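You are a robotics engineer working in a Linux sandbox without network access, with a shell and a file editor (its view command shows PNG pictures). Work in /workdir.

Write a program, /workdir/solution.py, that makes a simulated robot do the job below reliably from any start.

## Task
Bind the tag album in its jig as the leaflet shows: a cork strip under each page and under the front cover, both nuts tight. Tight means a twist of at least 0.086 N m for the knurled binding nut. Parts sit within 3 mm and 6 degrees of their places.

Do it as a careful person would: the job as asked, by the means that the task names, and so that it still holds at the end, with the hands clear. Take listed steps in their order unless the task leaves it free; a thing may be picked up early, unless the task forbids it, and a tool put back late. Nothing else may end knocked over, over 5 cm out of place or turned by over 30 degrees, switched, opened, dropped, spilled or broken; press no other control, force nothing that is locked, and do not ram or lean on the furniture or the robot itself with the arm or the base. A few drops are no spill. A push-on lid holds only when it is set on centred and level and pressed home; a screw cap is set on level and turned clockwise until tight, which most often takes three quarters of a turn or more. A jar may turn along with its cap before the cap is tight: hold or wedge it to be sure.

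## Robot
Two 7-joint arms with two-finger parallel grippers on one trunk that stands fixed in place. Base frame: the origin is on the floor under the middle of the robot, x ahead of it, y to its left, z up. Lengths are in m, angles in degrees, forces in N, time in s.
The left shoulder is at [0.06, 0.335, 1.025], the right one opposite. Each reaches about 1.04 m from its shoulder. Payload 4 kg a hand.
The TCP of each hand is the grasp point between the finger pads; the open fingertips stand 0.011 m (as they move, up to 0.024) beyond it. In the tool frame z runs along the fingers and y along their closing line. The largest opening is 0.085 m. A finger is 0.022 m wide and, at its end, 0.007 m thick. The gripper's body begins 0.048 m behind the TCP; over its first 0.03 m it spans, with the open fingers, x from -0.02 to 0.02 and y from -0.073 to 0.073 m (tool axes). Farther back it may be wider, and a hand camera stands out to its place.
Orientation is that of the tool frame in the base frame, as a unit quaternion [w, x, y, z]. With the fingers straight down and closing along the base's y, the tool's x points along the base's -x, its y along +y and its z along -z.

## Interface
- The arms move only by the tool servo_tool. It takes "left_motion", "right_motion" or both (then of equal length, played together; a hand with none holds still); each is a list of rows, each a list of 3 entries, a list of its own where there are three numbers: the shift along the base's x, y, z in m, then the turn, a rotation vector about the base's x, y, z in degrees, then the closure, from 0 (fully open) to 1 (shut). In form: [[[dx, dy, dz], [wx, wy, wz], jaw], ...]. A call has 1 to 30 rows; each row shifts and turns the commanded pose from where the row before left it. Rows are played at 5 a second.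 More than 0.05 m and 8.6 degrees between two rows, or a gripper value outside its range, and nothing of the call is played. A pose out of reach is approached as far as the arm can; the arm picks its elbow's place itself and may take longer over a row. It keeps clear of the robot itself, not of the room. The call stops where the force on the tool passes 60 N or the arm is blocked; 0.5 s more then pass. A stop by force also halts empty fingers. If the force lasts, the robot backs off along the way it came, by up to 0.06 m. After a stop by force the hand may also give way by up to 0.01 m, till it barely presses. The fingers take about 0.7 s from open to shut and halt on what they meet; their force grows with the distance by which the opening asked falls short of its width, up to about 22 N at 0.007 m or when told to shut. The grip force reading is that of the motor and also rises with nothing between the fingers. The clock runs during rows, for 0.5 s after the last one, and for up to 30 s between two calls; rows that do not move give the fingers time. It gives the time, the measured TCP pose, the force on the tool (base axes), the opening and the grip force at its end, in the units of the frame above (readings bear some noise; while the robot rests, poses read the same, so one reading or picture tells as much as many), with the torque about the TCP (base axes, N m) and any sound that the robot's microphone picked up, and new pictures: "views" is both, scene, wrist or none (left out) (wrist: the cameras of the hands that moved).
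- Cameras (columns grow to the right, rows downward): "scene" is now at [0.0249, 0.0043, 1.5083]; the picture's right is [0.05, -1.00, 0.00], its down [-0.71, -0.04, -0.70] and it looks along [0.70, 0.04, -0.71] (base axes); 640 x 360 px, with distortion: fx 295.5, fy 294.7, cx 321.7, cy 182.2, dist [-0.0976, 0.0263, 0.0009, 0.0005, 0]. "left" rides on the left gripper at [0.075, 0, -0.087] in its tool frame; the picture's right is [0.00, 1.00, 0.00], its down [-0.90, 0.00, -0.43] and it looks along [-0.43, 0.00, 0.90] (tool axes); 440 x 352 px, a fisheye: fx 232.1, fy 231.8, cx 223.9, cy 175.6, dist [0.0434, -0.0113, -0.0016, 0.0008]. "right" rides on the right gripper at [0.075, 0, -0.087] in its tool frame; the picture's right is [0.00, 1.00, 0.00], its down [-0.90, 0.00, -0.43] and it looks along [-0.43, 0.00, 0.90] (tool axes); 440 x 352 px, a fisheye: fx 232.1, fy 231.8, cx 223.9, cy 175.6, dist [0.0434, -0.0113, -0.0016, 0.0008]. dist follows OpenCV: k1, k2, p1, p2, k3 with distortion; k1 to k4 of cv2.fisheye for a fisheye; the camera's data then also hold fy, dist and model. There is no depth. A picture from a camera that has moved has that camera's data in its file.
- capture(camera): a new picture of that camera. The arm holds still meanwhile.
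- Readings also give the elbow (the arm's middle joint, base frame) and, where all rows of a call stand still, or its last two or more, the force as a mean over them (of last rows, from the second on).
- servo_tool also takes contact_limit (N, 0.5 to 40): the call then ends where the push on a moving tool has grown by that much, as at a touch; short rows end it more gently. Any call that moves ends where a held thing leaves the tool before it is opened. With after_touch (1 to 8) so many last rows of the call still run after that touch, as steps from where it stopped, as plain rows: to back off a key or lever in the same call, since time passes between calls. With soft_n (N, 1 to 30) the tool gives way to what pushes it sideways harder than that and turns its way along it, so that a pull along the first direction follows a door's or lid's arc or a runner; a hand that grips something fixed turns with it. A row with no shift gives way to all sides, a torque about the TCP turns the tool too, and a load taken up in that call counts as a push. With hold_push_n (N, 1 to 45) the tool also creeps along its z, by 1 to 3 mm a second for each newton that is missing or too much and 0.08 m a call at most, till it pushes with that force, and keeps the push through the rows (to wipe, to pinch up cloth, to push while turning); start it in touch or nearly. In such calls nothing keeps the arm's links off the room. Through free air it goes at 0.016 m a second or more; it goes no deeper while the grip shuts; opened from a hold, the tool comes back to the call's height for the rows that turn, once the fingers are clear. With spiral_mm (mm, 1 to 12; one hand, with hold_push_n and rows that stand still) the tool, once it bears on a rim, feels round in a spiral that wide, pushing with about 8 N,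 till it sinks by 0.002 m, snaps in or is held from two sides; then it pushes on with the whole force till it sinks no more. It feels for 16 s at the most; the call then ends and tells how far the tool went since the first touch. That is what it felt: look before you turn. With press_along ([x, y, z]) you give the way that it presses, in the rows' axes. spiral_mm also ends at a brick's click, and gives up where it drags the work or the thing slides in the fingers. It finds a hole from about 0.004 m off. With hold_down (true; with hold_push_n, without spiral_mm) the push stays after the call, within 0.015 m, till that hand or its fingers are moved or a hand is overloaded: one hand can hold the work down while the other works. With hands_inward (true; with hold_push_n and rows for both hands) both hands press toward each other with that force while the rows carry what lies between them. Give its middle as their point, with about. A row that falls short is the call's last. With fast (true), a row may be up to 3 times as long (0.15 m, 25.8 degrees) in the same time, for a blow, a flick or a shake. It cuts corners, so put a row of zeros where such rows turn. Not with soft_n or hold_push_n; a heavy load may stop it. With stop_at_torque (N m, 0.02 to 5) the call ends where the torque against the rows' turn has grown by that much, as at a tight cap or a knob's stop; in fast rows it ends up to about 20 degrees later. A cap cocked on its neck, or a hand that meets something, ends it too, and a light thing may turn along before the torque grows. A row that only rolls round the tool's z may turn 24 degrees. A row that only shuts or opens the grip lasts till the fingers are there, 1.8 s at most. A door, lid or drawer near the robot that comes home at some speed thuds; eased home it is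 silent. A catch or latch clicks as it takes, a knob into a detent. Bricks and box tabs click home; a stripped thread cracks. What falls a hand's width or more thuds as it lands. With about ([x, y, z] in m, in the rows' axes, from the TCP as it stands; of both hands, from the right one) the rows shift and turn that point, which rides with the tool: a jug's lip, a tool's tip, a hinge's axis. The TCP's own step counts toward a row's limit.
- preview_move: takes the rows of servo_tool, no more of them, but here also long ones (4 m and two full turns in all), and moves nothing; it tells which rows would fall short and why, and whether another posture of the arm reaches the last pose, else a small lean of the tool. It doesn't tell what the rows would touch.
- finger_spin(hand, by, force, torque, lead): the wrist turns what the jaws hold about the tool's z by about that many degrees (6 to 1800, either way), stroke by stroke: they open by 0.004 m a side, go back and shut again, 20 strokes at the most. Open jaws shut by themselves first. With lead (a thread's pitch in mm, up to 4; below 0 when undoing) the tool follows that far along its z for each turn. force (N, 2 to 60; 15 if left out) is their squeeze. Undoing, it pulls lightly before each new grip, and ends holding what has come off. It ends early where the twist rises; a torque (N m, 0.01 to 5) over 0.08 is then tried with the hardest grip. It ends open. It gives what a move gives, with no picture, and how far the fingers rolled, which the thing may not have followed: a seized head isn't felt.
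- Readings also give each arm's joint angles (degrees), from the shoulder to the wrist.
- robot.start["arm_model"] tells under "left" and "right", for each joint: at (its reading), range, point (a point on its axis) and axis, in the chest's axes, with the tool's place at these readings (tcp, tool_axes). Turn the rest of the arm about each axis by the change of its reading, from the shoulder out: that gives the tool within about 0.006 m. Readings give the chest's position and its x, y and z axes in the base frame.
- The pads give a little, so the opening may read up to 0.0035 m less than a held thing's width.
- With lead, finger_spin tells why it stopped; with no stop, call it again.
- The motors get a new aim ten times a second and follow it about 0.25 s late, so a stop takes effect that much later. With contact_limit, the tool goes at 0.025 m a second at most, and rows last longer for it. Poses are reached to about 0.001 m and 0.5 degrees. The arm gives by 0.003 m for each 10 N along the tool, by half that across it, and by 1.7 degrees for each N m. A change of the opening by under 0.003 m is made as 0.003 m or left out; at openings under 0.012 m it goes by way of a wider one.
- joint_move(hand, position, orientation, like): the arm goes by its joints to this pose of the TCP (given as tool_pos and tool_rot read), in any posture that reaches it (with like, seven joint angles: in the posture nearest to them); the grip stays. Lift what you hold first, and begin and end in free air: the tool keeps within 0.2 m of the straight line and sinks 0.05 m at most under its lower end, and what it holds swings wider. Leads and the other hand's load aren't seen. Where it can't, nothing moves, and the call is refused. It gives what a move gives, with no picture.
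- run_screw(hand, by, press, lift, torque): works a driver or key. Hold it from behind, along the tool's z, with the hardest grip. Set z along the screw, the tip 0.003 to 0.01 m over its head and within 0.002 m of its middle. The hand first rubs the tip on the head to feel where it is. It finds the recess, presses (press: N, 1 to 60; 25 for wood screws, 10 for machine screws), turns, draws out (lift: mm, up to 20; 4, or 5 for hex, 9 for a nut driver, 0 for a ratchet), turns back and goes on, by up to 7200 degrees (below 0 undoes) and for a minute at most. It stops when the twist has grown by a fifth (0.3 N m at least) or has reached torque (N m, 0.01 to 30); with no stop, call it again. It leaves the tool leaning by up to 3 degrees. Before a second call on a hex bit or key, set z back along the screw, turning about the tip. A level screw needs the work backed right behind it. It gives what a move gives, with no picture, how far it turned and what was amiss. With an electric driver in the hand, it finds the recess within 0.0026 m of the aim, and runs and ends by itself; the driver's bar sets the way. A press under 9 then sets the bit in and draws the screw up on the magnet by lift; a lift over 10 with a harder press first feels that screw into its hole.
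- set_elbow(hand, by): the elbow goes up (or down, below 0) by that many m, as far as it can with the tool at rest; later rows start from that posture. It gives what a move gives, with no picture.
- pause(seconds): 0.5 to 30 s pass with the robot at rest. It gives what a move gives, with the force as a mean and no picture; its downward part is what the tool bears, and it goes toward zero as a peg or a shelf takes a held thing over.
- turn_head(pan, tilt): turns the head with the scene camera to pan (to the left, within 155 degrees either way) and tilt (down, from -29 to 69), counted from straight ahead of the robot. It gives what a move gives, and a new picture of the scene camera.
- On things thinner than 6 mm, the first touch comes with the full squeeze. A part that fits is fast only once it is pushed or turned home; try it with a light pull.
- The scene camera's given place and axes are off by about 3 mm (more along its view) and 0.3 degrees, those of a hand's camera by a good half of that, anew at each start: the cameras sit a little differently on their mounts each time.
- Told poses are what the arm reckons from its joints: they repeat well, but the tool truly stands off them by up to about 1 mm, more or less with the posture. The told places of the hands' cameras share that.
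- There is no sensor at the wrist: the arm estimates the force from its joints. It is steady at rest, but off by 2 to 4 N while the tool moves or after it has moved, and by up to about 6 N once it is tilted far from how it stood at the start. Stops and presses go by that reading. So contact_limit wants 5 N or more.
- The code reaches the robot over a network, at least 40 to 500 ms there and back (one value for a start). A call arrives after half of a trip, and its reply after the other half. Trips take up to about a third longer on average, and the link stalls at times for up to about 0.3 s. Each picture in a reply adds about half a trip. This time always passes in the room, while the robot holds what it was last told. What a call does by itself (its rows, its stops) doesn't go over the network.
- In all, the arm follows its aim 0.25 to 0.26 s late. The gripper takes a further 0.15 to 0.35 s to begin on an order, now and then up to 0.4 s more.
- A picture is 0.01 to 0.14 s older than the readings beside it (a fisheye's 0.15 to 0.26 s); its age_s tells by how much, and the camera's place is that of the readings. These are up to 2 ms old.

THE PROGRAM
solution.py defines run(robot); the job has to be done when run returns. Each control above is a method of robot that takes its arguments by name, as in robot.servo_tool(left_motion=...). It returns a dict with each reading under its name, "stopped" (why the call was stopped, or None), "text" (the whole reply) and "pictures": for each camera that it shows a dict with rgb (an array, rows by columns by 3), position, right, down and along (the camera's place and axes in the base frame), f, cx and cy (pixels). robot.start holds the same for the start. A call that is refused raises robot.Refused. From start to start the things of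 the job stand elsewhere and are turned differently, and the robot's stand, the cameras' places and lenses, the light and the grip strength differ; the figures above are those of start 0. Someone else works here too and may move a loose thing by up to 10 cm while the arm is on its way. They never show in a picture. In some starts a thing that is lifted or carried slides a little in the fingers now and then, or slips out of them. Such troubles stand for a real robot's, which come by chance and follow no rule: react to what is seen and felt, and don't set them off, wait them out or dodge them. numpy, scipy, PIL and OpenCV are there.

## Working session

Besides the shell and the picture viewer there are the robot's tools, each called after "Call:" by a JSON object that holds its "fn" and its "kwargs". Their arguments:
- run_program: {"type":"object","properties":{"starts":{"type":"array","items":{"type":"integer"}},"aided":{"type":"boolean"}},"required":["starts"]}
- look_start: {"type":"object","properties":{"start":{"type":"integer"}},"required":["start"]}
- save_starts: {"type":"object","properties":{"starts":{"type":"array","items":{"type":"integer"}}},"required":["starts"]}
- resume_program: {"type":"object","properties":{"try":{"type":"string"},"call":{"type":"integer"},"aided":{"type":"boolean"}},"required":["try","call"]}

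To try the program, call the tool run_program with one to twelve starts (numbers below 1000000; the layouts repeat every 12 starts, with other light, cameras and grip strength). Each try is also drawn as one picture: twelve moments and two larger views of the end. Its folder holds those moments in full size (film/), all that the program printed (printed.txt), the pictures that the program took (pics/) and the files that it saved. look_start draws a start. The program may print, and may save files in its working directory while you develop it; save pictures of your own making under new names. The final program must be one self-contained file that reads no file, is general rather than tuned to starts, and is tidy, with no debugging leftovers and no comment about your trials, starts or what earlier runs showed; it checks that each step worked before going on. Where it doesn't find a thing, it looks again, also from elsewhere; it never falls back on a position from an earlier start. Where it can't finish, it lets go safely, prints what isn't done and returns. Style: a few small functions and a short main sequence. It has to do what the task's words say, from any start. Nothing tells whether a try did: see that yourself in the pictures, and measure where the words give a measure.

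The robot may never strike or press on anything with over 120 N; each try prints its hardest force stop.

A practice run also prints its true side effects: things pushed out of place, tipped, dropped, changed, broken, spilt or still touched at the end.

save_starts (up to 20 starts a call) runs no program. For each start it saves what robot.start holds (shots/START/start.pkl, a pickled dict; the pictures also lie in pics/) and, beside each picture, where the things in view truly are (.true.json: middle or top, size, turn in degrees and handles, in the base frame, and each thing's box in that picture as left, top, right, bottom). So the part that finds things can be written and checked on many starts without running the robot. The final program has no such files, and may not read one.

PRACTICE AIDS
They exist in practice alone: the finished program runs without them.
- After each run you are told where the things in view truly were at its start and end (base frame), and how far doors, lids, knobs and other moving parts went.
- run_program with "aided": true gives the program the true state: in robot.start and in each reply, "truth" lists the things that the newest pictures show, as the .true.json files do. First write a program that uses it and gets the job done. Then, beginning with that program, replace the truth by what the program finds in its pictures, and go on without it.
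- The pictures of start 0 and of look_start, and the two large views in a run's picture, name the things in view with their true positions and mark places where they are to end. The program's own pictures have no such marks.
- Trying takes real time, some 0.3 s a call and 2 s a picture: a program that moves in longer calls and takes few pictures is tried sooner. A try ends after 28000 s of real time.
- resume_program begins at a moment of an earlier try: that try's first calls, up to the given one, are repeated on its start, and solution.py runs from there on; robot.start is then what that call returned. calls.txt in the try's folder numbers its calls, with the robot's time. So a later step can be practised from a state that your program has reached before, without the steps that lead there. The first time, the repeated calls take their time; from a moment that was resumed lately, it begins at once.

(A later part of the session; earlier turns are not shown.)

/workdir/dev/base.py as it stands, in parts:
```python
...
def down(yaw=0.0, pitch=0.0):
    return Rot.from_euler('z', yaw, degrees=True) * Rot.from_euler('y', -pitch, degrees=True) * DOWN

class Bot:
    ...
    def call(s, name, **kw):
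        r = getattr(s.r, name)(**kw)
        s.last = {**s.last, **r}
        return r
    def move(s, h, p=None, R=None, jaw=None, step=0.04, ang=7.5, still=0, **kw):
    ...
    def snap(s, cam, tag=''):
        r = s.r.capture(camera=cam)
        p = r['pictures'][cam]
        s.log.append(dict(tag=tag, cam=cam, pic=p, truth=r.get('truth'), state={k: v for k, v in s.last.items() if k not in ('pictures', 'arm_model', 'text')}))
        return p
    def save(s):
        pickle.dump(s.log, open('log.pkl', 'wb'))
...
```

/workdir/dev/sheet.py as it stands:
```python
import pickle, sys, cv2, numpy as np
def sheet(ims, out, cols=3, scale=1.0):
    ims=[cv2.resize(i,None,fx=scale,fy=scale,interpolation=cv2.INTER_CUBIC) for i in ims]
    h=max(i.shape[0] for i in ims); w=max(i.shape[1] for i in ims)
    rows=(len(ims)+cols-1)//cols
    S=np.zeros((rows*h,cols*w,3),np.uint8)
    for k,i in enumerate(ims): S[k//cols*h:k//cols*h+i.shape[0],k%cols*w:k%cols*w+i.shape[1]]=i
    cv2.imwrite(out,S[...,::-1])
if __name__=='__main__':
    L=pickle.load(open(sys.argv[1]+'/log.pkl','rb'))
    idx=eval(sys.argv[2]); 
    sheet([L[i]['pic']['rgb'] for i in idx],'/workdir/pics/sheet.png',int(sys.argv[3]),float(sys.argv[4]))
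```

View /workdir/pics/sheet.png

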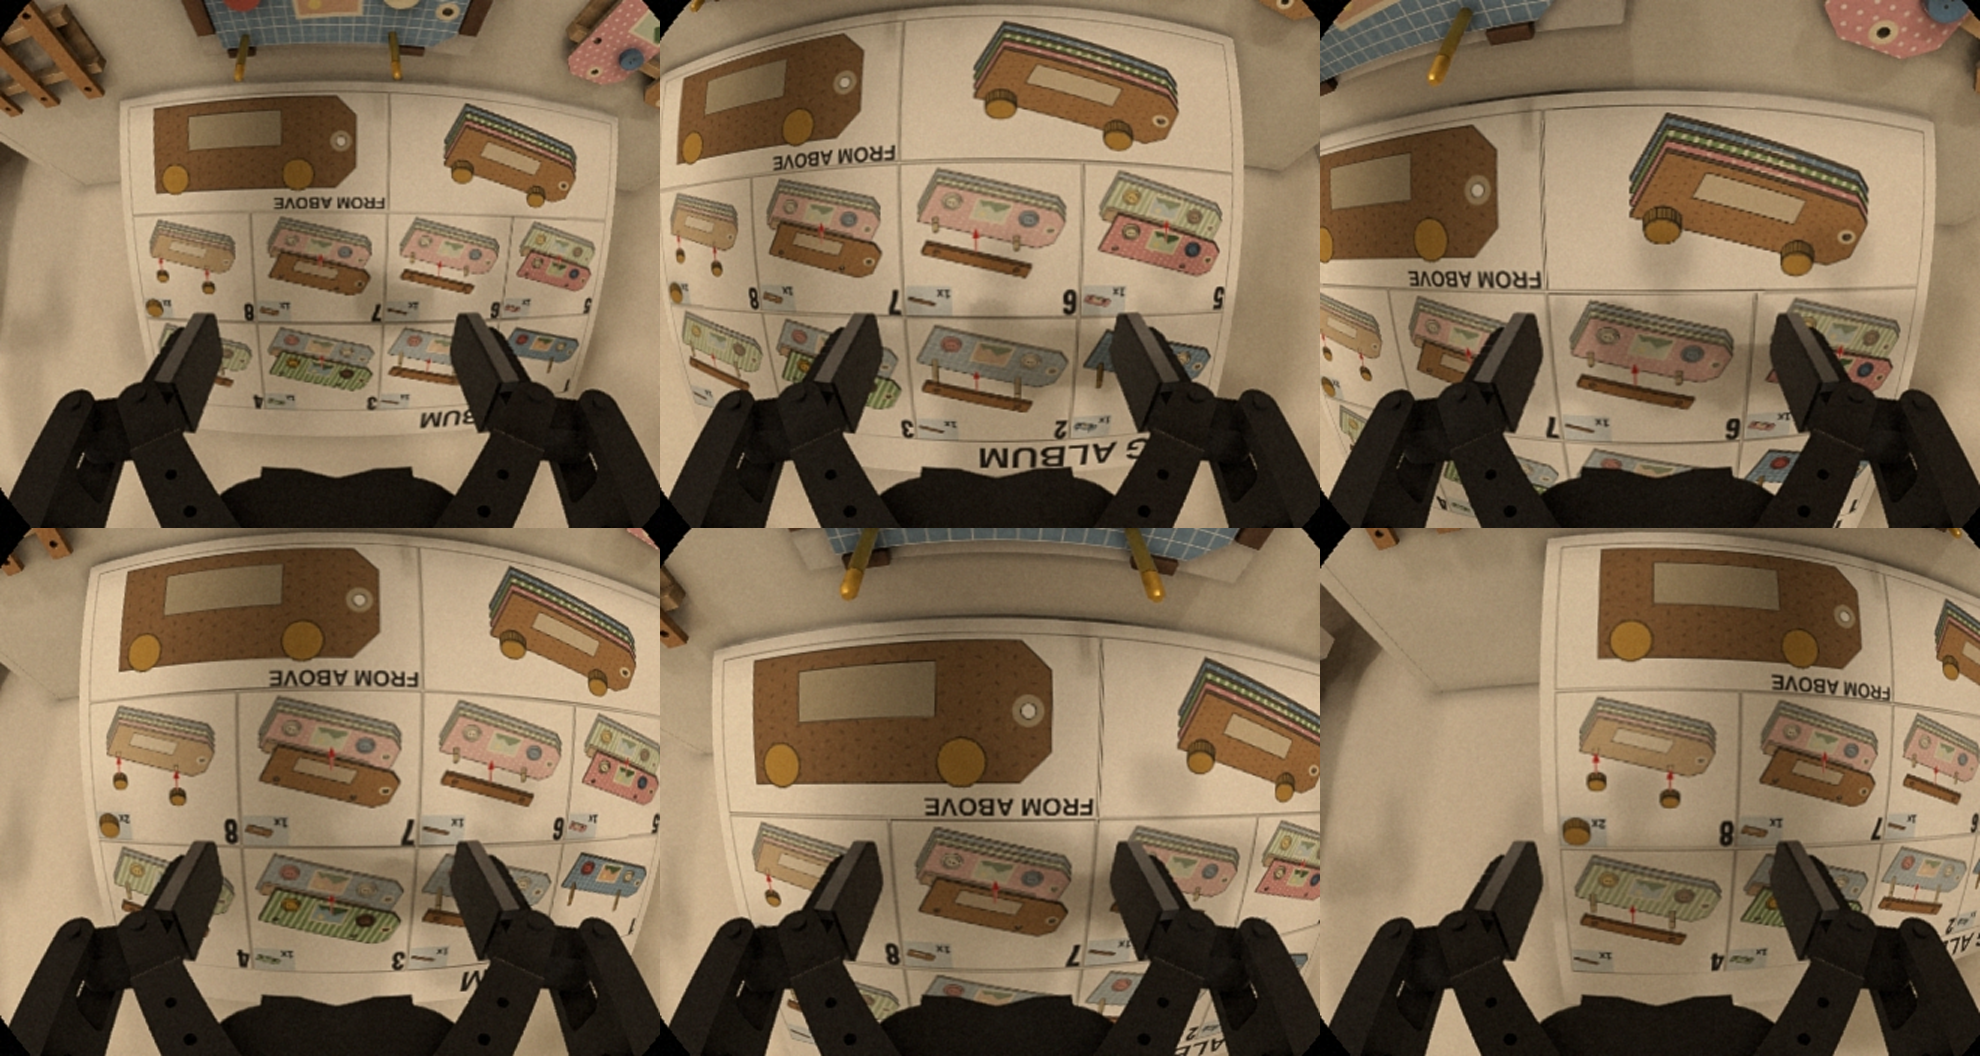

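```bash
cd /workdir; python3 dev/sheet.py runs/003_start0 "range(8,14)" 3 1.5; cp pics/sheet.png pics/sheet1.png;  python3 dev/sheet.py runs/003_start0 "range(14,19)" 3 1.5
```

```text
(no output)
```

View /workdir/pics/sheet1.png

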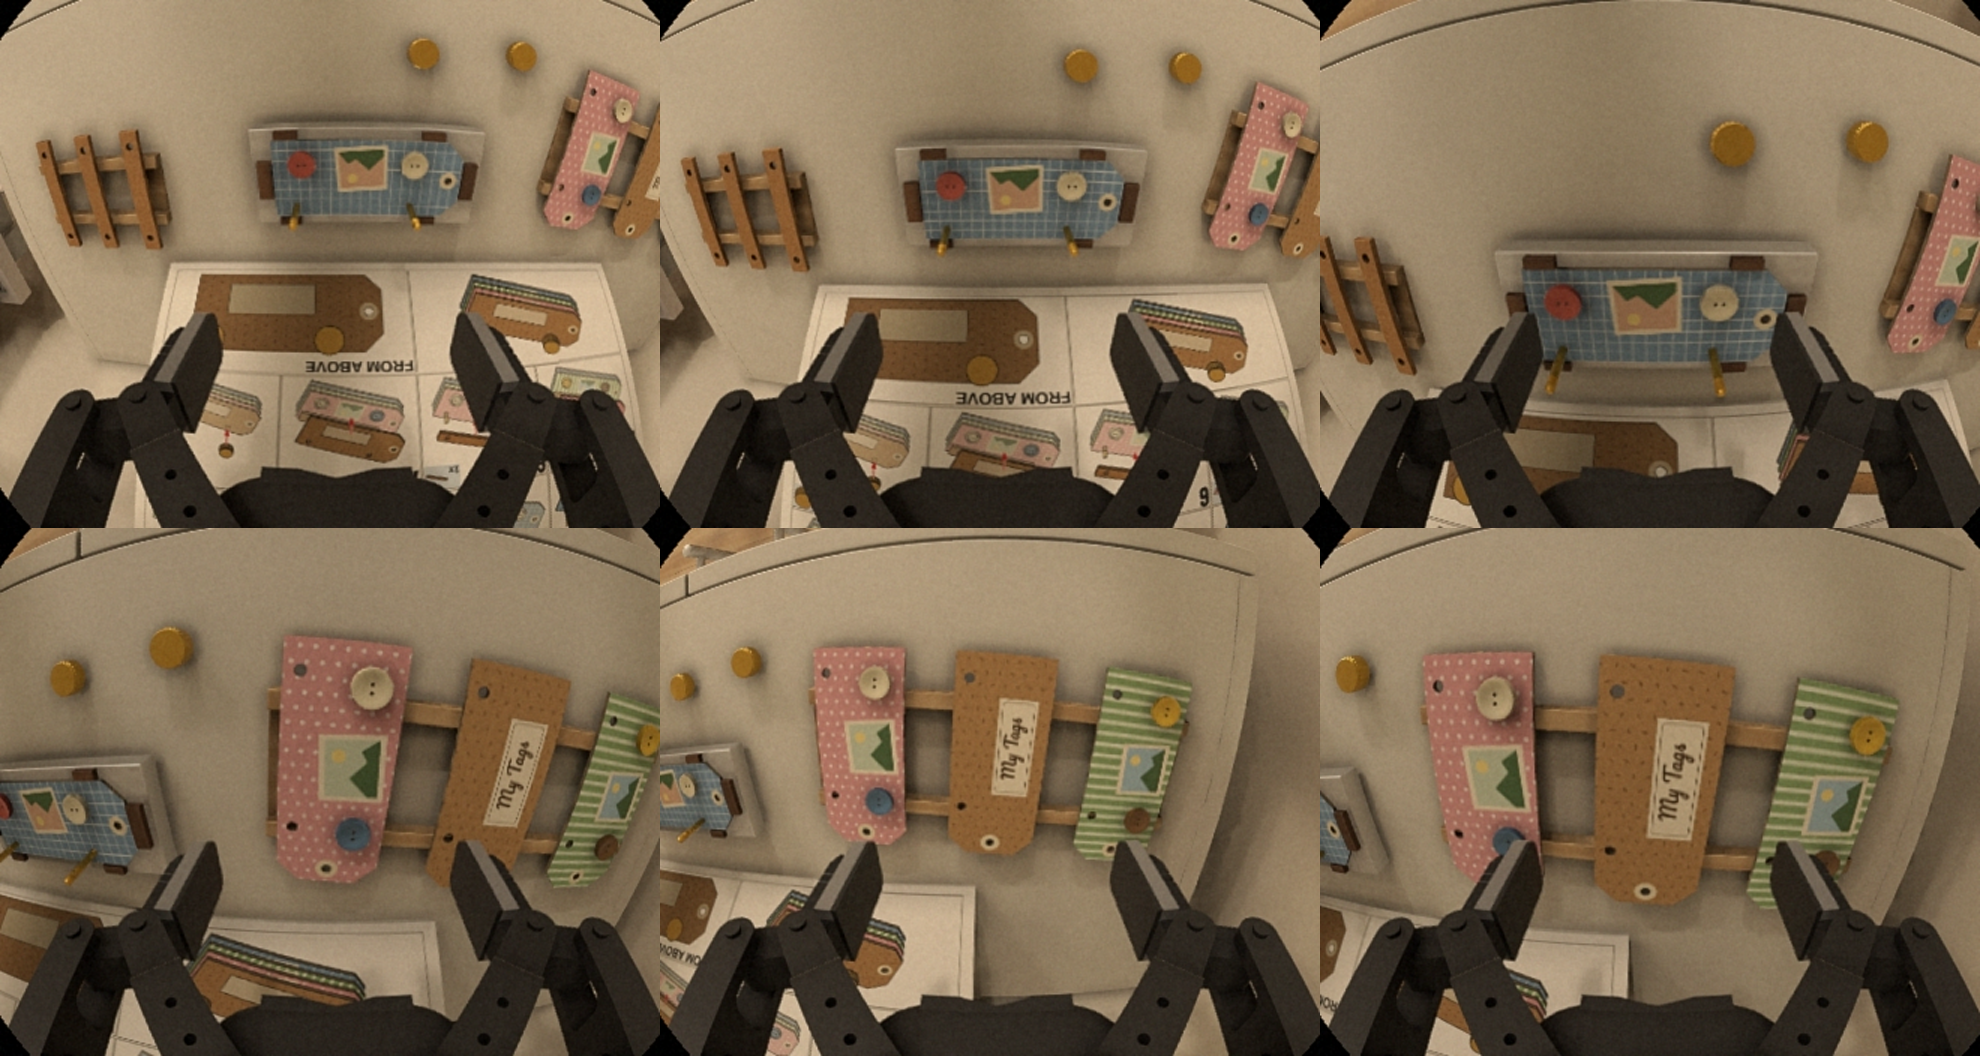

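View /workdir/pics/sheet.png

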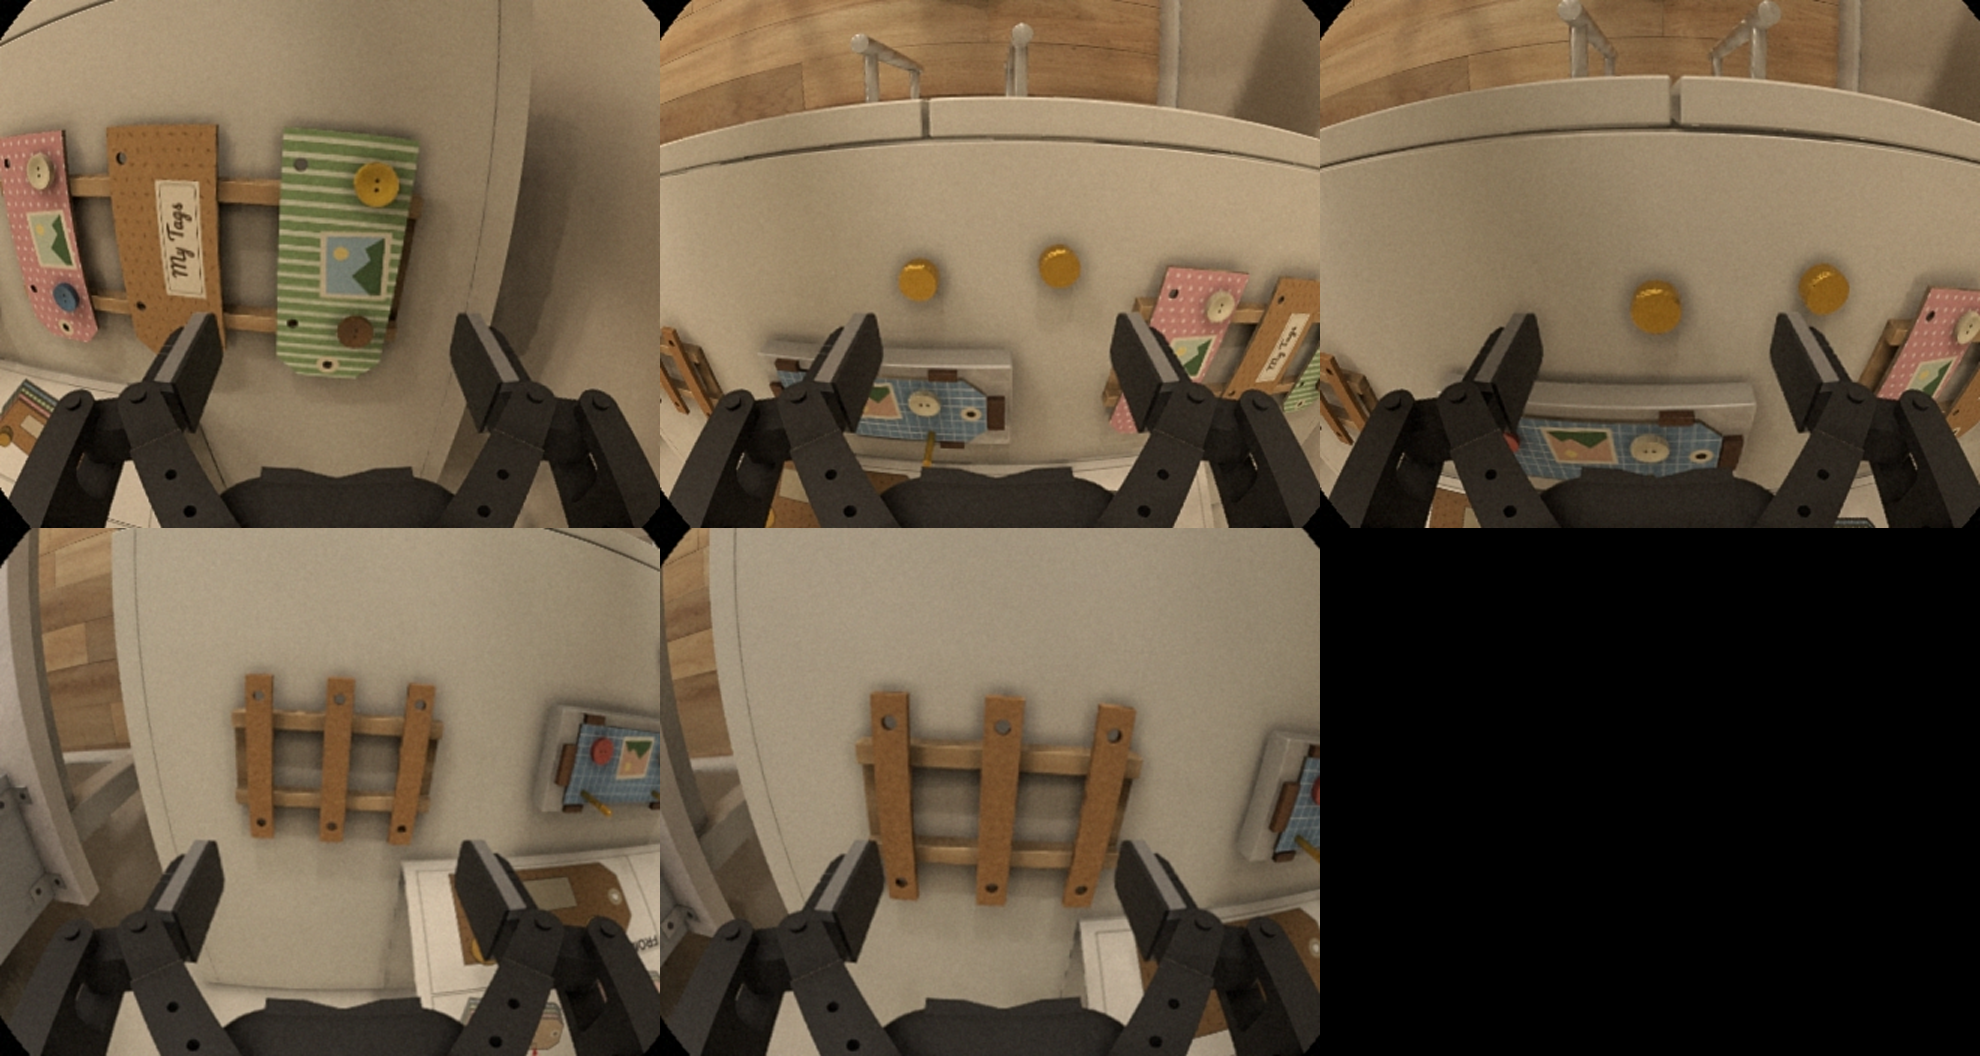

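```bash
cd /workdir; cat > dev/geo.py <<'EOF'
import numpy as np, cv2
def project(pic, P):
    P=np.asarray(P,float); d=P-pic['position']
    x,y,z=d@pic['right'],d@pic['down'],d@pic['along']
    k=pic['dist']
    if pic['model']=='fisheye':
        r=np.hypot(x,y)+1e-12; t=np.arctan2(r,z); t2=t*t
        s=t*(1+t2*(k[0]+t2*(k[1]+t2*(k[2]+t2*k[3]))))/r
        u,v=x*s,y*s
    else:
        a,b=x/z,y/z; r2=a*a+b*b; g=1+r2*(k[0]+r2*(k[1]+r2*k[4]))
        u=a*g+2*k[2]*a*b+k[3]*(r2+2*a*a); v=b*g+k[2]*(r2+2*b*b)+2*k[3]*a*b
    return np.stack([pic['f']*u+pic['cx'],pic['fy']*v+pic['cy']],-1)
def ortho(pic,c,yaw,size,res,z=None):
    # image: columns along local +u (yaw), rows along local -v ; as seen from above
    w,h=int(round(size[0]/res)),int(round(size[1]/res))
    u=(np.arange(w)-(w-1)/2)*res; v=-(np.arange(h)-(h-1)/2)*res
    U,V=np.meshgrid(u,v); a=np.radians(yaw)
    P=np.stack([c[0]+U*np.cos(a)-V*np.sin(a),c[1]+U*np.sin(a)+V*np.cos(a),np.full_like(U,c[2])],-1)
    uv=project(pic,P).astype(np.float32)
    return cv2.remap(pic['rgb'],uv[...,0],uv[...,1],cv2.INTER_CUBIC)
def grid(im,res,step=0.01):
    im=im.copy(); h,w=im.shape[:2]
    for k in range(-30,31):
        x=int(round((w-1)/2+k*step/res)); y=int(round((h-1)/2+k*step/res))
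        col=(255,0,0) if k==0 else (0,255,255)
        if 0<=x<w: im[::4,x]=col
        if 0<=y<h: im[y,::4]=col
    return im
EOF
python3 -c "
import sys; sys.path.insert(0,'dev')
from geo import *; from sheet import sheet; import pickle
L=pickle.load(open('runs/003_start0/log.pkl','rb'))
res=0.00016
ims=[grid(ortho(L[10]['pic'],[.725,.01,.820],-90,(.16,.08),res),res),
grid(ortho(L[11]['pic'],[.699,.19,.813],175,(.16,.08),res),res),
grid(ortho(L[13]['pic'],[.707,.274,.813],175,(.16,.08),res),res),
grid(ortho(L[14]['pic'],[.715,.359,.813],175,(.16,.08),res),res),
grid(ortho(L[18]['pic'],[.731,-.211,.815],-3,(.16,.08),res),res),
grid(ortho(L[16]['pic'],[.64,.043,.813],0,(.16,.08),res),res)]
sheet(ims,'pics/sheet.png',2,1)
"
```

```text
(no output)
```

View /workdir/pics/sheet.png

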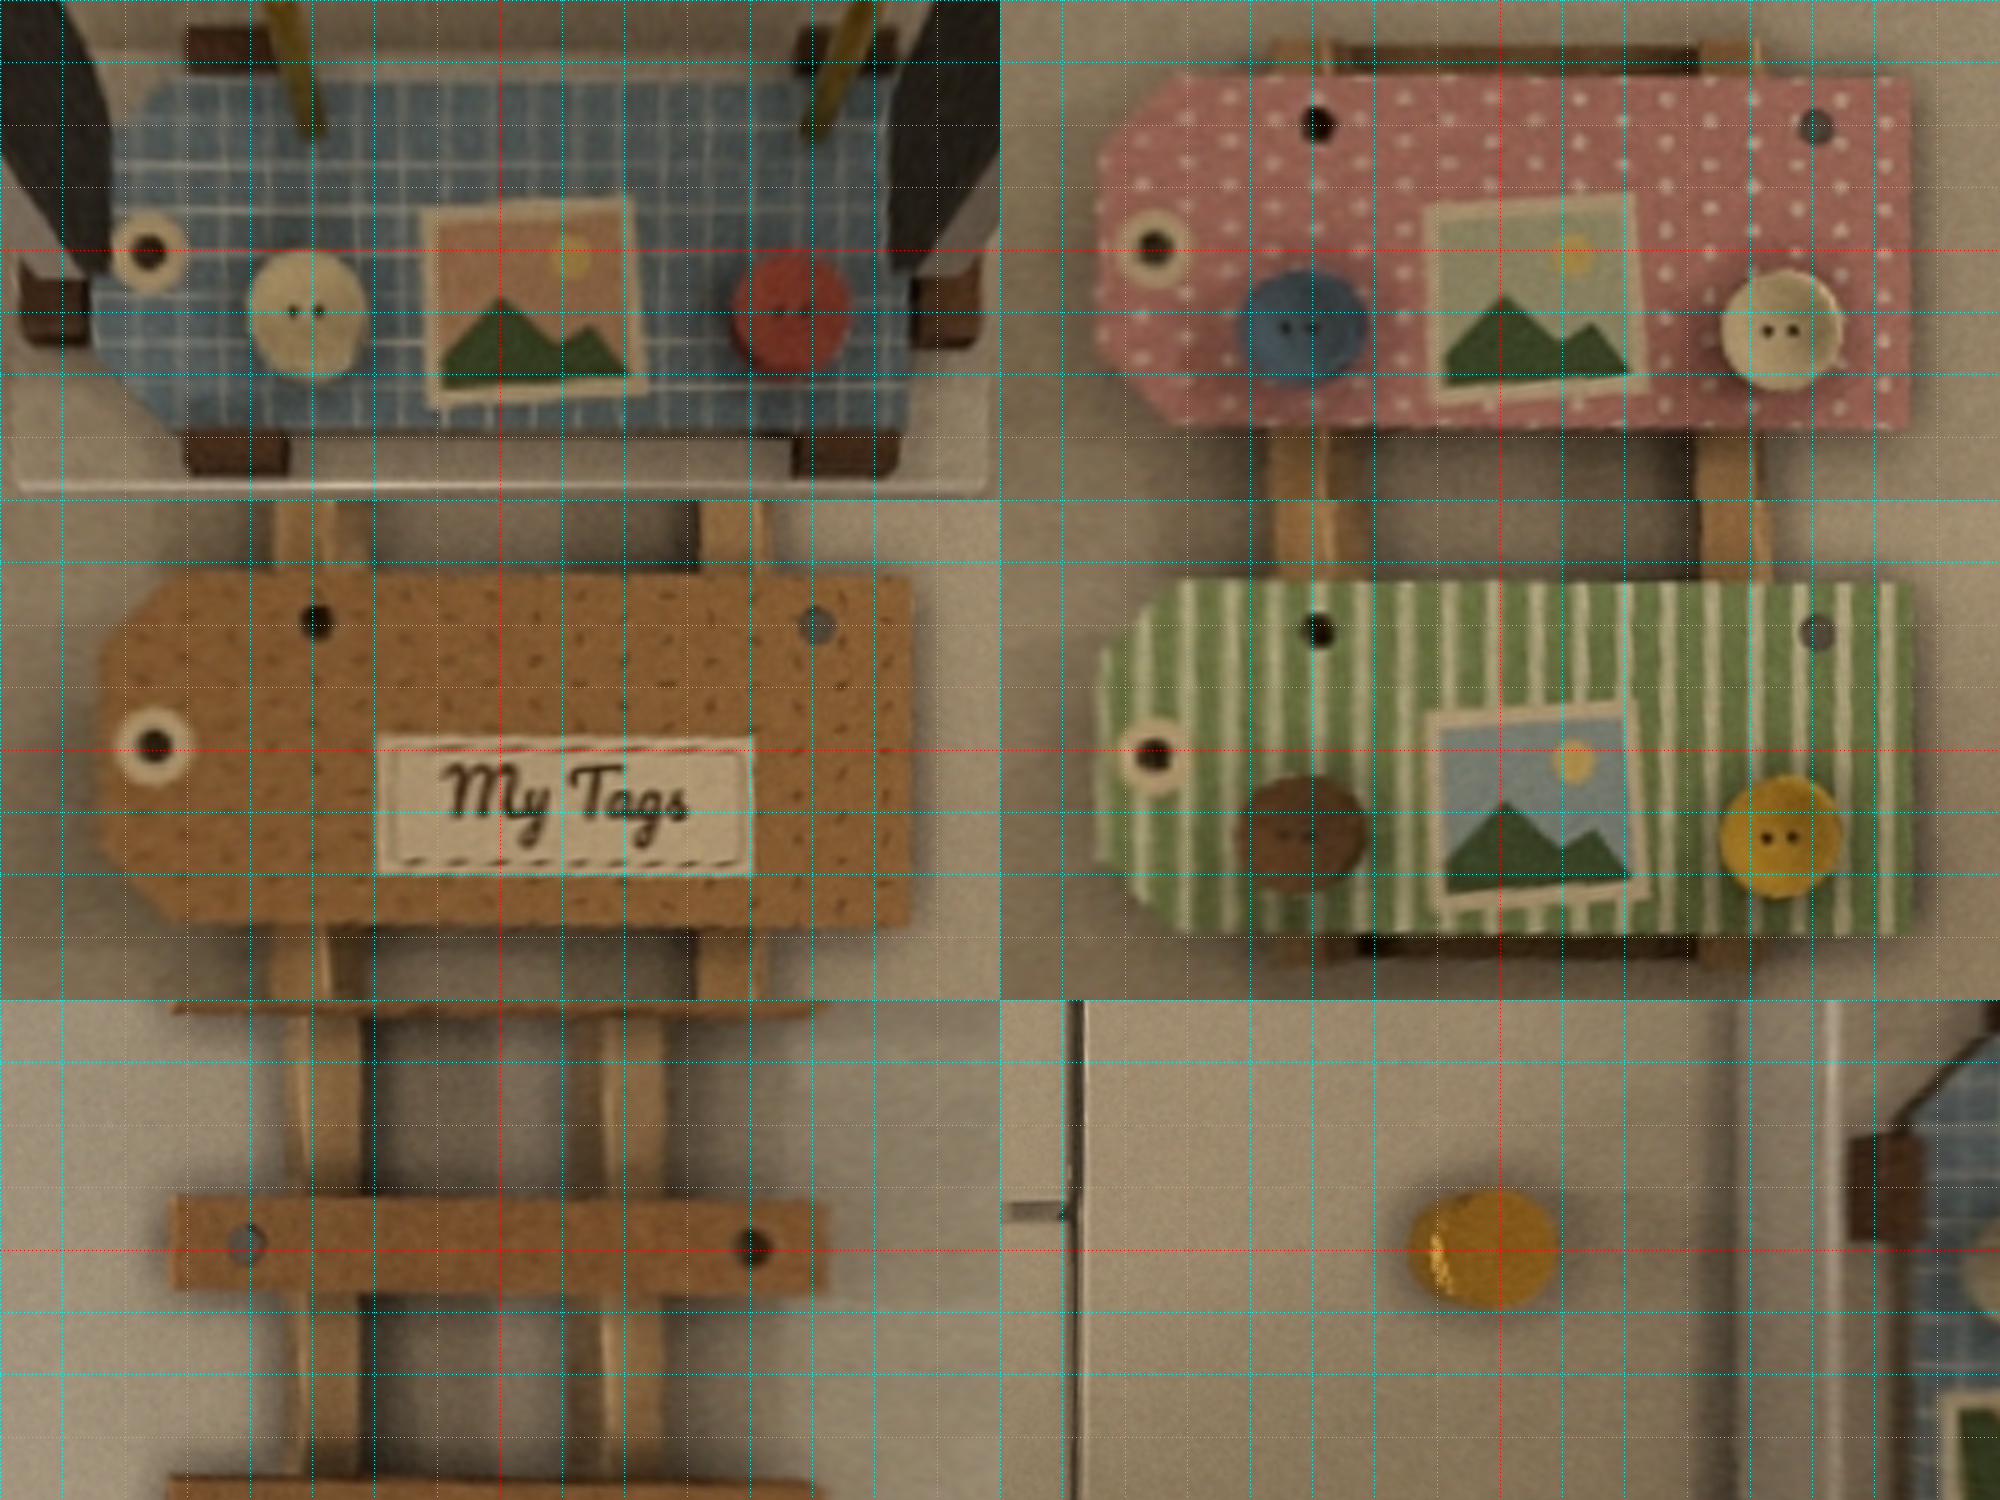

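```bash
cd /workdir; python3 -c "
import pickle,numpy as np
L=pickle.load(open('runs/003_start0/log.pkl','rb'))
for i,l in enumerate(L):
    h=l['cam'] if l['cam']!='scene' else 'left'
    s=l['state']; print(i,h,s[h+'_tool_pos'],s[h+'_tool_rot'],s[h+'_joint angles'],s['chest position'],s['stopped'])
print(L[10]['state'].keys())
print(L[10]['truth'])
"; cat runs/003_start0/printed.txt | head -5
```

```text
0 left [0.4997, 0.3497, 1.0497] [0.0, 0.0, 1.0, 0.0] [-21.8, 20.8, -27.8, 82.7, 9.7, 78.9, 173.7] [-0.0001, 0.0, 1.0248] None
1 left [0.7203, 0.0098, 0.9802] [0.462, -0.001, 0.887, 0.0] [51.9, 40.7, 22.9, 88.5, 66.5, 19.1, 81.6] [-0.0001, 0.0, 1.0248] None
2 left [0.7993, 0.1005, 0.9911] [0.423, 0.001, 0.906, 0.001] [25.0, 41.1, 0.9, 77.6, 53.3, 22.7, 112.5] [-0.0001, 0.0001, 1.0248] None
3 left [0.7999, 0.1004, 0.9193] [0.423, 0.002, 0.906, 0.0] [32.2, 47.0, 13.7, 81.9, 60.3, 11.9, 97.9] [-0.0001, 0.0, 1.0248] None
4 left [0.8006, 0.0011, 0.9901] [0.421, -0.001, 0.907, -0.001] [32.2, 47.7, -1.7, 64.4, 51.1, 33.8, 111.9] [-0.0001, 0.0, 1.0248] None
5 left [0.7992, -0.0014, 0.9197] [0.423, -0.001, 0.906, 0.0] [35.9, 52.3, 5.3, 69.0, 56.5, 26.0, 100.6] [-0.0001, 0.0, 1.0248] None
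6 left [0.8007, -0.0994, 0.9892] [0.42, -0.002, 0.907, 0.001] [38.9, 57.7, -4.5, 43.5, 48.2, 47.3, 116.0] [-0.0, 0.0, 1.0248] None
7 left [0.8001, -0.1001, 0.9216] [0.426, 0.002, 0.905, -0.002] [40.4, 60.6, 0.0, 50.3, 52.1, 38.9, 106.7] [-0.0001, 0.0, 1.0248] None
8 left [0.7221, -0.012, 0.9691] [0.098, 0.003, 0.995, -0.002] [28.9, 69.4, -23.6, 3.4, 28.7, 97.6, 151.2] [-0.0001, 0.0, 1.0248] None
9 left [0.7211, -0.0065, 0.9483] [0.078, 0.003, 0.997, -0.003] [28.2, 71.4, -23.3, 2.1, 27.0, 98.6, 152.1] [-0.0001, 0.0, 1.0248] None
10 left [0.7001, 0.0099, 0.8749] [0.001, -0.003, 1.0, -0.001] [24.8, 74.2, -25.0, 9.4, 24.2, 97.1, 150.9] [-0.0001, 0.0, 1.0248] None
11 left [0.7071, 0.1904, 0.8806] [-0.001, 0.0, 1.0, -0.003] [3.5, 59.8, -27.1, 43.4, 23.2, 80.5, 158.1] [-0.0001, 0.0, 1.0248] None
12 left [0.7069, 0.273, 0.9193] [-0.001, 0.002, 1.0, 0.003] [-3.8, 56.3, -27.7, 43.8, 23.2, 83.8, 165.0] [-0.0001, -0.0001, 1.0248] None
13 left [0.707, 0.2749, 0.87] [0.0, 0.001, 1.0, 0.0] [-4.8, 58.3, -27.4, 49.2, 23.7, 76.9, 163.9] [-0.0001, 0.0, 1.0248] None
14 left [0.715, 0.3584, 0.8699] [-0.001, -0.002, 1.0, -0.002] [-11.9, 59.3, -27.7, 46.9, 23.9, 78.1, 171.5] [-0.0001, -0.0001, 1.0248] None
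15 left [0.6344, 0.0807, 0.8701] [0.0, 0.002, 1.0, 0.003] [12.4, 54.8, -27.5, 57.1, 23.5, 73.0, 143.8] [-0.0001, -0.0001, 1.0248] None
16 left [0.6409, 0.0426, 0.8348] [0.001, 0.001, 1.0, 0.001] [16.4, 59.8, -26.6, 52.6, 24.2, 72.0, 141.6] [-0.0001, 0.0, 1.0248] None
17 right [0.7314, -0.211, 0.919] [-0.002, 0.0, 1.0, 0.0] [1.0, 66.4, -49.8, 27.5, 44.5, 95.0, 158.3] [-0.0001, 0.0, 1.0248] None
18 right [0.7303, -0.2111, 0.8603] [0.0, 0.0, 1.0, 0.0] [-2.0, 68.5, -50.8, 36.6, 46.3, 86.7, 154.4] [-0.0001, 0.0, 1.0248] None
dict_keys(['stopped', 'clock', 'left_tool_pos', 'left_tool_rot', 'left_ft_force', 'left_moment', 'left_finger_gap', 'left_grip_force', 'left_joint angles', 'left_elbow', 'right_tool_pos', 'right_tool_rot', 'right_ft_force', 'right_moment', 'right_finger_gap', 'right_grip_force', 'right_joint angles', 'right_elbow', 'chest position', 'chest axes', 'head pan, tilt', 'truth', "right joints allow a turn about the tool's z of", "left joints allow a turn about the tool's z of", 'left hand out of reach, approached as far as the arm can'])
[{'name': 'cork strip', 'centre': [0.734, -0.166, 0.812], 'size': [0.104, 0.015, 0.005], 'yaw': -3.0, 'tilt': 0, 'foot_top_z': [0.81, 0.815]}, {'name': 'green page', 'centre': [0.715, 0.359, 0.814], 'size': [0.13, 0.056, 0.008], 'yaw': 175.0, 'tilt': 0, 'foot_top_z': [0.81, 0.818]}, {'name': 'cork strip', 'centre': [0.731, -0.211, 0.812], 'size': [0.104, 0.015, 0.005], 'yaw': -3.0, 'tilt': 0, 'foot_top_z': [0.81, 0.815]}, {'name': 'pink page', 'centre': [0.699, 0.19, 0.814], 'size': [0.13, 0.056, 0.008], 'yaw': 175.0, 'tilt': 0, 'foot_top_z': [0.81, 0.818]}, {'name': 'cork strip', 'centre': [0.728, -0.256, 0.812], 'size': [0.104, 0.015, 0.005], 'yaw': -3.0, 'tilt': 0, 'foot_top_z': [0.81, 0.815]}, {'name': 'brown front cover',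 'centre': [0.707, 0.274, 0.811], 'size': [0.13, 0.056, 0.003], 'yaw': 175.0, 'tilt': 0, 'foot_top_z': [0.81, 0.813]}, {'name': 'knurled binding nut', 'centre': [0.633, 0.112, 0.806], 'size': [0.02, 0.02, 0.013], 'yaw': -16.0, 'tilt': 0, 'foot_top_z': [0.8, 0.813]}, {'name': 'knurled binding nut', 'centre': [0.64, 0.043, 0.806], 'size': [0.02, 0.02, 0.013], 'yaw': -64.0, 'tilt': 0, 'foot_top_z': [0.8, 0.813]}, {'name': 'blue back cover', 'centre': [0.725, 0.01, 0.835], 'size': [0.13, 0.056, 0.035], 'yaw': -90.0, 'tilt': 0, 'foot_top_z': [0.817, 0.852]}, {'name': 'binding jig', 'centre': [0.725, 0.01, 0.811], 'size': [0.16, 0.072, 0.023], 'yaw': -90.0, 'tilt': 0, 'foot_top_z': [0.8, 0.822]}, {'name': 'album leaflet', 'centre': [0.89, 0.047, 0.94], 'size': [0.42, 0.165, 0.279], 'yaw': -90.0, 'tilt': 0, 'foot_top_z': [0.8, 1.079]}, {'name': 'strip rest', 'centre': [0.731, -0.211, 0.805], 'size': [0.125, 0.06, 0.01], 'yaw': -93.0, 'tilt': 0, 'foot_top_z': [0.8, 0.81]}, {'name': 'page rest', 'centre': [0.707, 0.274, 0.805], 'size': [0.24, 0.08, 0.01], 'yaw': -95.0, 'tilt': 0, 'foot_top_z': [0.8, 0.81]}, {'name': 'sheet of pink paper', 'centre': [0.47, -0.63, 0.76], 'corners': [[0.574, -0.705, 0.76], [0.566, -0.545, 0.76], [0.366, -0.555, 0.76], [0.374, -0.715, 0.76]], 'top_z': 0.761, 'own_corners': [[0.366, -0.555, 0.76], [0.374, -0.715, 0.76], [0.574, -0.705, 0.76], [0.566, -0.545, 0.76]], 'lies_open': 1.0}, {'name': 'top left small parts cabinet drawer', 'centre': [0.825, -0.605, 0.994], 'handles': [[0.742, -0.605, 1.011]], 'moves': 'slides', 'axis': [-1.0, 0.0, 0.0], 'now': 0.0, 'shut_open': [0.0, 0.125]}]
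clock: 7.7
left_tool_pos: [0.7203, 0.0098, 0.9802]
left_tool_rot: [0.462, -0.001, 0.887, 0.0]
left_ft_force: [2.4, -2.2, -0.3]
left_moment: [0.4, 0.57, 0.1]
```

View /workdir/runs/003_start0/film.png

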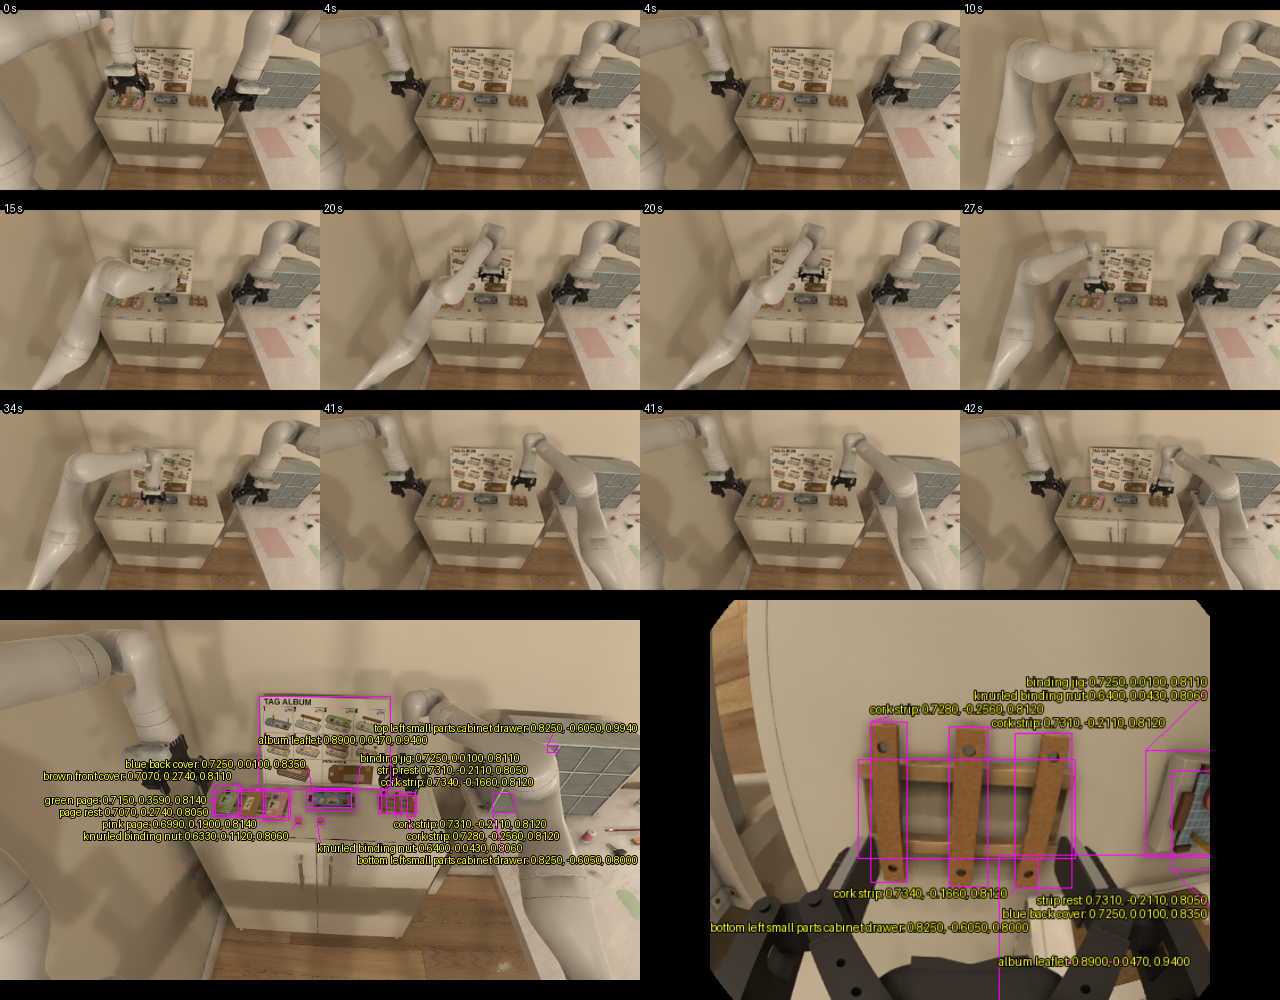

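```bash
cd /workdir; cat > dev/explore2.py <<'EOF'
def brief(b, h, r, tag=''):
    print(tag, 'pos', r[h + '_tool_pos'], 'rot', r[h + '_tool_rot'], 'F', r[h + '_ft_force'], 'M', r[h + '_moment'], 'gap', r[h + '_finger_gap'], 'gf', r[h + '_grip_force'], 'stop', r['stopped'], 't', r['clock'])
def run(robot):
    b = Bot(robot)
    h = 'left'
    b.move('right', [0.45, -0.35, 1.05], down())
    b.move(h, [0.62, -0.0, 0.95], down())
    for jaw in (0.0, 0.2, 0.35, 0.6, 0.76, 0.85, 1.0):
        r = b.move(h, [0.61, -0.03, 0.835], down(), jaw=jaw, still=4); brief(b, h, r, 'above')
        r = b.move(h, [0.61, -0.03, 0.800], down(), step=0.002, contact_limit=6); brief(b, h, r, 'touch %.2f' % jaw)
        r = b.call('pause', seconds=0.5); brief(b, h, r, 'pause')
    b.move(h, [0.61, -0.03, 0.86], down())
    # push the jig's base sideways, lightly
    r = b.move(h, [0.715, 0.115, 0.88], down(), jaw=1)
    r = b.move(h, [0.715, 0.115, 0.828], down()); brief(b, h, r, 'beside')
    b.snap(h, 'before')
    r = b.move(h, [0.715, 0.085, 0.828], down(), step=0.002, contact_limit=15); brief(b, h, r, 'push')
    r = b.call('pause', seconds=0.5); brief(b, h, r, 'pause')
    b.move(h, [0.70, 0.115, 0.83], down())
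    b.move(h, [0.68, 0.10, 0.92], down(), jaw=0)
    b.snap(h, 'after')
    print(b.log[-1]['truth'])
    b.save()
EOF
cat dev/base.py dev/explore2.py > solution.py
```

```text
(no output)
```

Call:
{"fn": "run_program", "kwargs": {"starts": [0], "aided": true}}

```text
start 0: the program ran to its end; ended at 59 s after 32 calls; force stops 0; side effects: none; picture: runs/004_start0/film.png
truly, at the start (base frame, m): cork strip middle [0.734, -0.166, 0.812], turned -3.0 degrees; green page middle [0.715, 0.359, 0.814], turned 175.0 degrees; cork strip middle [0.731, -0.211, 0.812], turned -3.0 degrees; pink page middle [0.699, 0.19, 0.814], turned 175.0 degrees; cork strip middle [0.728, -0.256, 0.812], turned -3.0 degrees; brown front cover middle [0.707, 0.274, 0.811], turned 175.0 degrees; knurled binding nut middle [0.633, 0.112, 0.806], turned -16.0 degrees; knurled binding nut middle [0.64, 0.043, 0.806], turned -64.0 degrees; page rest middle [0.707, 0.274, 0.805], turned -95.0 degrees; blue back cover middle [0.725, 0.01, 0.835], turned -90.0 degrees; binding jig middle [0.725, 0.01, 0.811], turned -90.0 degrees
truly, at the end (base frame, m): cork strip middle [0.734, -0.166, 0.812], turned -3.0 degrees; green page middle [0.715, 0.359, 0.814], turned 175.0 degrees; cork strip middle [0.731, -0.211, 0.812], turned -3.0 degrees; pink page middle [0.699, 0.19, 0.814], turned 175.0 degrees; cork strip middle [0.728, -0.256, 0.812], turned -3.0 degrees; brown front cover middle [0.707, 0.274, 0.811], turned 175.0 degrees; knurled binding nut middle [0.633, 0.112, 0.806], turned -16.0 degrees; knurled binding nut middle [0.64, 0.043, 0.806], turned -64.0 degrees; blue back cover middle [0.725, -0.004, 0.835], turned -90.0 degrees; binding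 jig middle [0.725, -0.005, 0.811], turned -90.0 degrees; album leaflet middle [0.89, 0.047, 0.94], turned -90.0 degrees; page rest middle [0.707, 0.274, 0.805], turned -95.0 degrees; strip rest middle [0.731, -0.211, 0.805], turned -93.0 degrees; sheet of pink paper middle [0.47, -0.63, 0.76], its own corners [[0.366, -0.555, 0.76], [0.374, -0.715, 0.76], [0.574, -0.705, 0.76], [0.566, -0.545, 0.76]], 100% lying open
truly, parts that move: right low cupboard door turns from 0 (shut) to 108 (open) degrees: 0 at the start, 0 to 0 on the way, 0 at the end; left low cupboard door turns from 0 (shut) to 108 (open) degrees: 0 at the start, 0 to 0 on the way, 0 at the end
-0.14, -0.07, 0.17] gap 0.0 gf 15.7 stop None t 50.7
push pos [0.7169, 0.0881, 0.8293] rot [0.004, -0.002, 1.0, 0.0] F [-0.6, 3.1, 2.9] M [0.25, -0.01, 0.16] gap 0.0 gf 15.6 stop None t 54.5
pause pos [0.7169, 0.0881, 0.8293] rot [0.004, -0.002, 1.0, 0.001] F [-0.6, 3.1, 2.9] M [0.27, -0.01, 0.16] gap 0.0 gf 16.6 stop None t 55.7
[{'name': 'cork strip', 'centre': [0.734, -0.166, 0.812], 'size': [0.104, 0.015, 0.005], 'yaw': -3.0, 'tilt': 0, 'foot_top_z': [0.81, 0.815]}, {'name': 'green page', 'centre': [0.715, 0.359, 0.814], 'size': [0.13, 0.056, 0.008], 'yaw': 175.0, 'tilt': 0, 'foot_top_z': [0.81, 0.818]}, {'name': 'cork strip', 'centre': [0.731, -0.211, 0.812], 'size': [0.104, 0.015, 0.005], 'yaw': -3.0, 'tilt': 0, 'foot_top_z': [0.81, 0.815]}, {'name': 'pink page', 'centre': [0.699, 0.19, 0.814], 'size': [0.13, 0.056, 0.008], 'yaw': 175.0, 'tilt': 0, 'foot_top_z': [0.81, 0.818]}, {'name': 'cork strip', 'centre': [0.728, -0.256, 0.812], 'size': [0.104, 0.015, 0.005], 'yaw': -3.0, 'tilt': 0, 'foot_top_z': [0.81, 0.815]}, {'name': 'brown front cover', 'centre': [0.707, 0.274, 0.811], 'size': [0.13, 0.056, 0.003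], 'yaw': 175.0, 'tilt': 0, 'foot_top_z': [0.81, 0.813]}, {'name': 'knurled binding nut', 'centre': [0.633, 0.112, 0.806], 'size': [0.02, 0.02, 0.013], 'yaw': -16.0, 'tilt': 0, 'foot_top_z': [0.8, 0.813]}, {'name': 'knurled binding nut', 'centre': [0.64, 0.043, 0.806], 'size': [0.02, 0.02, 0.013], 'yaw': -64.0, 'tilt': 0, 'foot_top_z': [0.8, 0.813]}, {'name': 'blue back cover', 'centre': [0.725, -0.004, 0.835], 'size': [0.13, 0.056, 0.035], 'yaw': -90.0, 'tilt': 0, 'foot_top_z': [0.817, 0.852]}, {'name': 'binding jig', 'centre': [0.725, -0.005, 0.811], 'size': [0.16, 0.072, 0.023], 'yaw': -90.0, 'tilt': 0, 'foot_top_z': [0.8, 0.822]}, {'name': 'album leaflet', 'centre': [0.89, 0.047, 0.94], 'size': [0.42, 0.165, 0.279], 'yaw': -90.0, 'tilt': 0, 'foot_top_z': [0.8, 1.079]}, {'name': 'page rest', 'centre': [0.707, 0.274, 0.805], 'size': [0.24, 0.08, 0.01], 'yaw': -95.0, 'tilt': 0, 'foot_top_z': [0.8, 0.81]}, {'name': 'strip rest', 'centre': [0.731, -0.211, 0.805], 'size': [0.125, 0.06, 0.01], 'yaw': -93.0, 'tilt': 0, 'foot_top_z': [0.8, 0.81]}, {'name': 'sheet of pink paper', 'centre': [0.47, -0.63, 0.76], 'corners': [[0.574, -0.705, 0.76], [0.566, -0.545, 0.76], [0.366, -0.555, 0.76], [0.374, -0.715, 0.76]], 'top_z': 0.761, 'own_corners': [[0.366, -0.555, 0.76], [0.374, -0.715, 0.76], [0.574, -0.705, 0.76], [0.566, -0.545, 0.76]], 'lies_open': 1.0}]
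```

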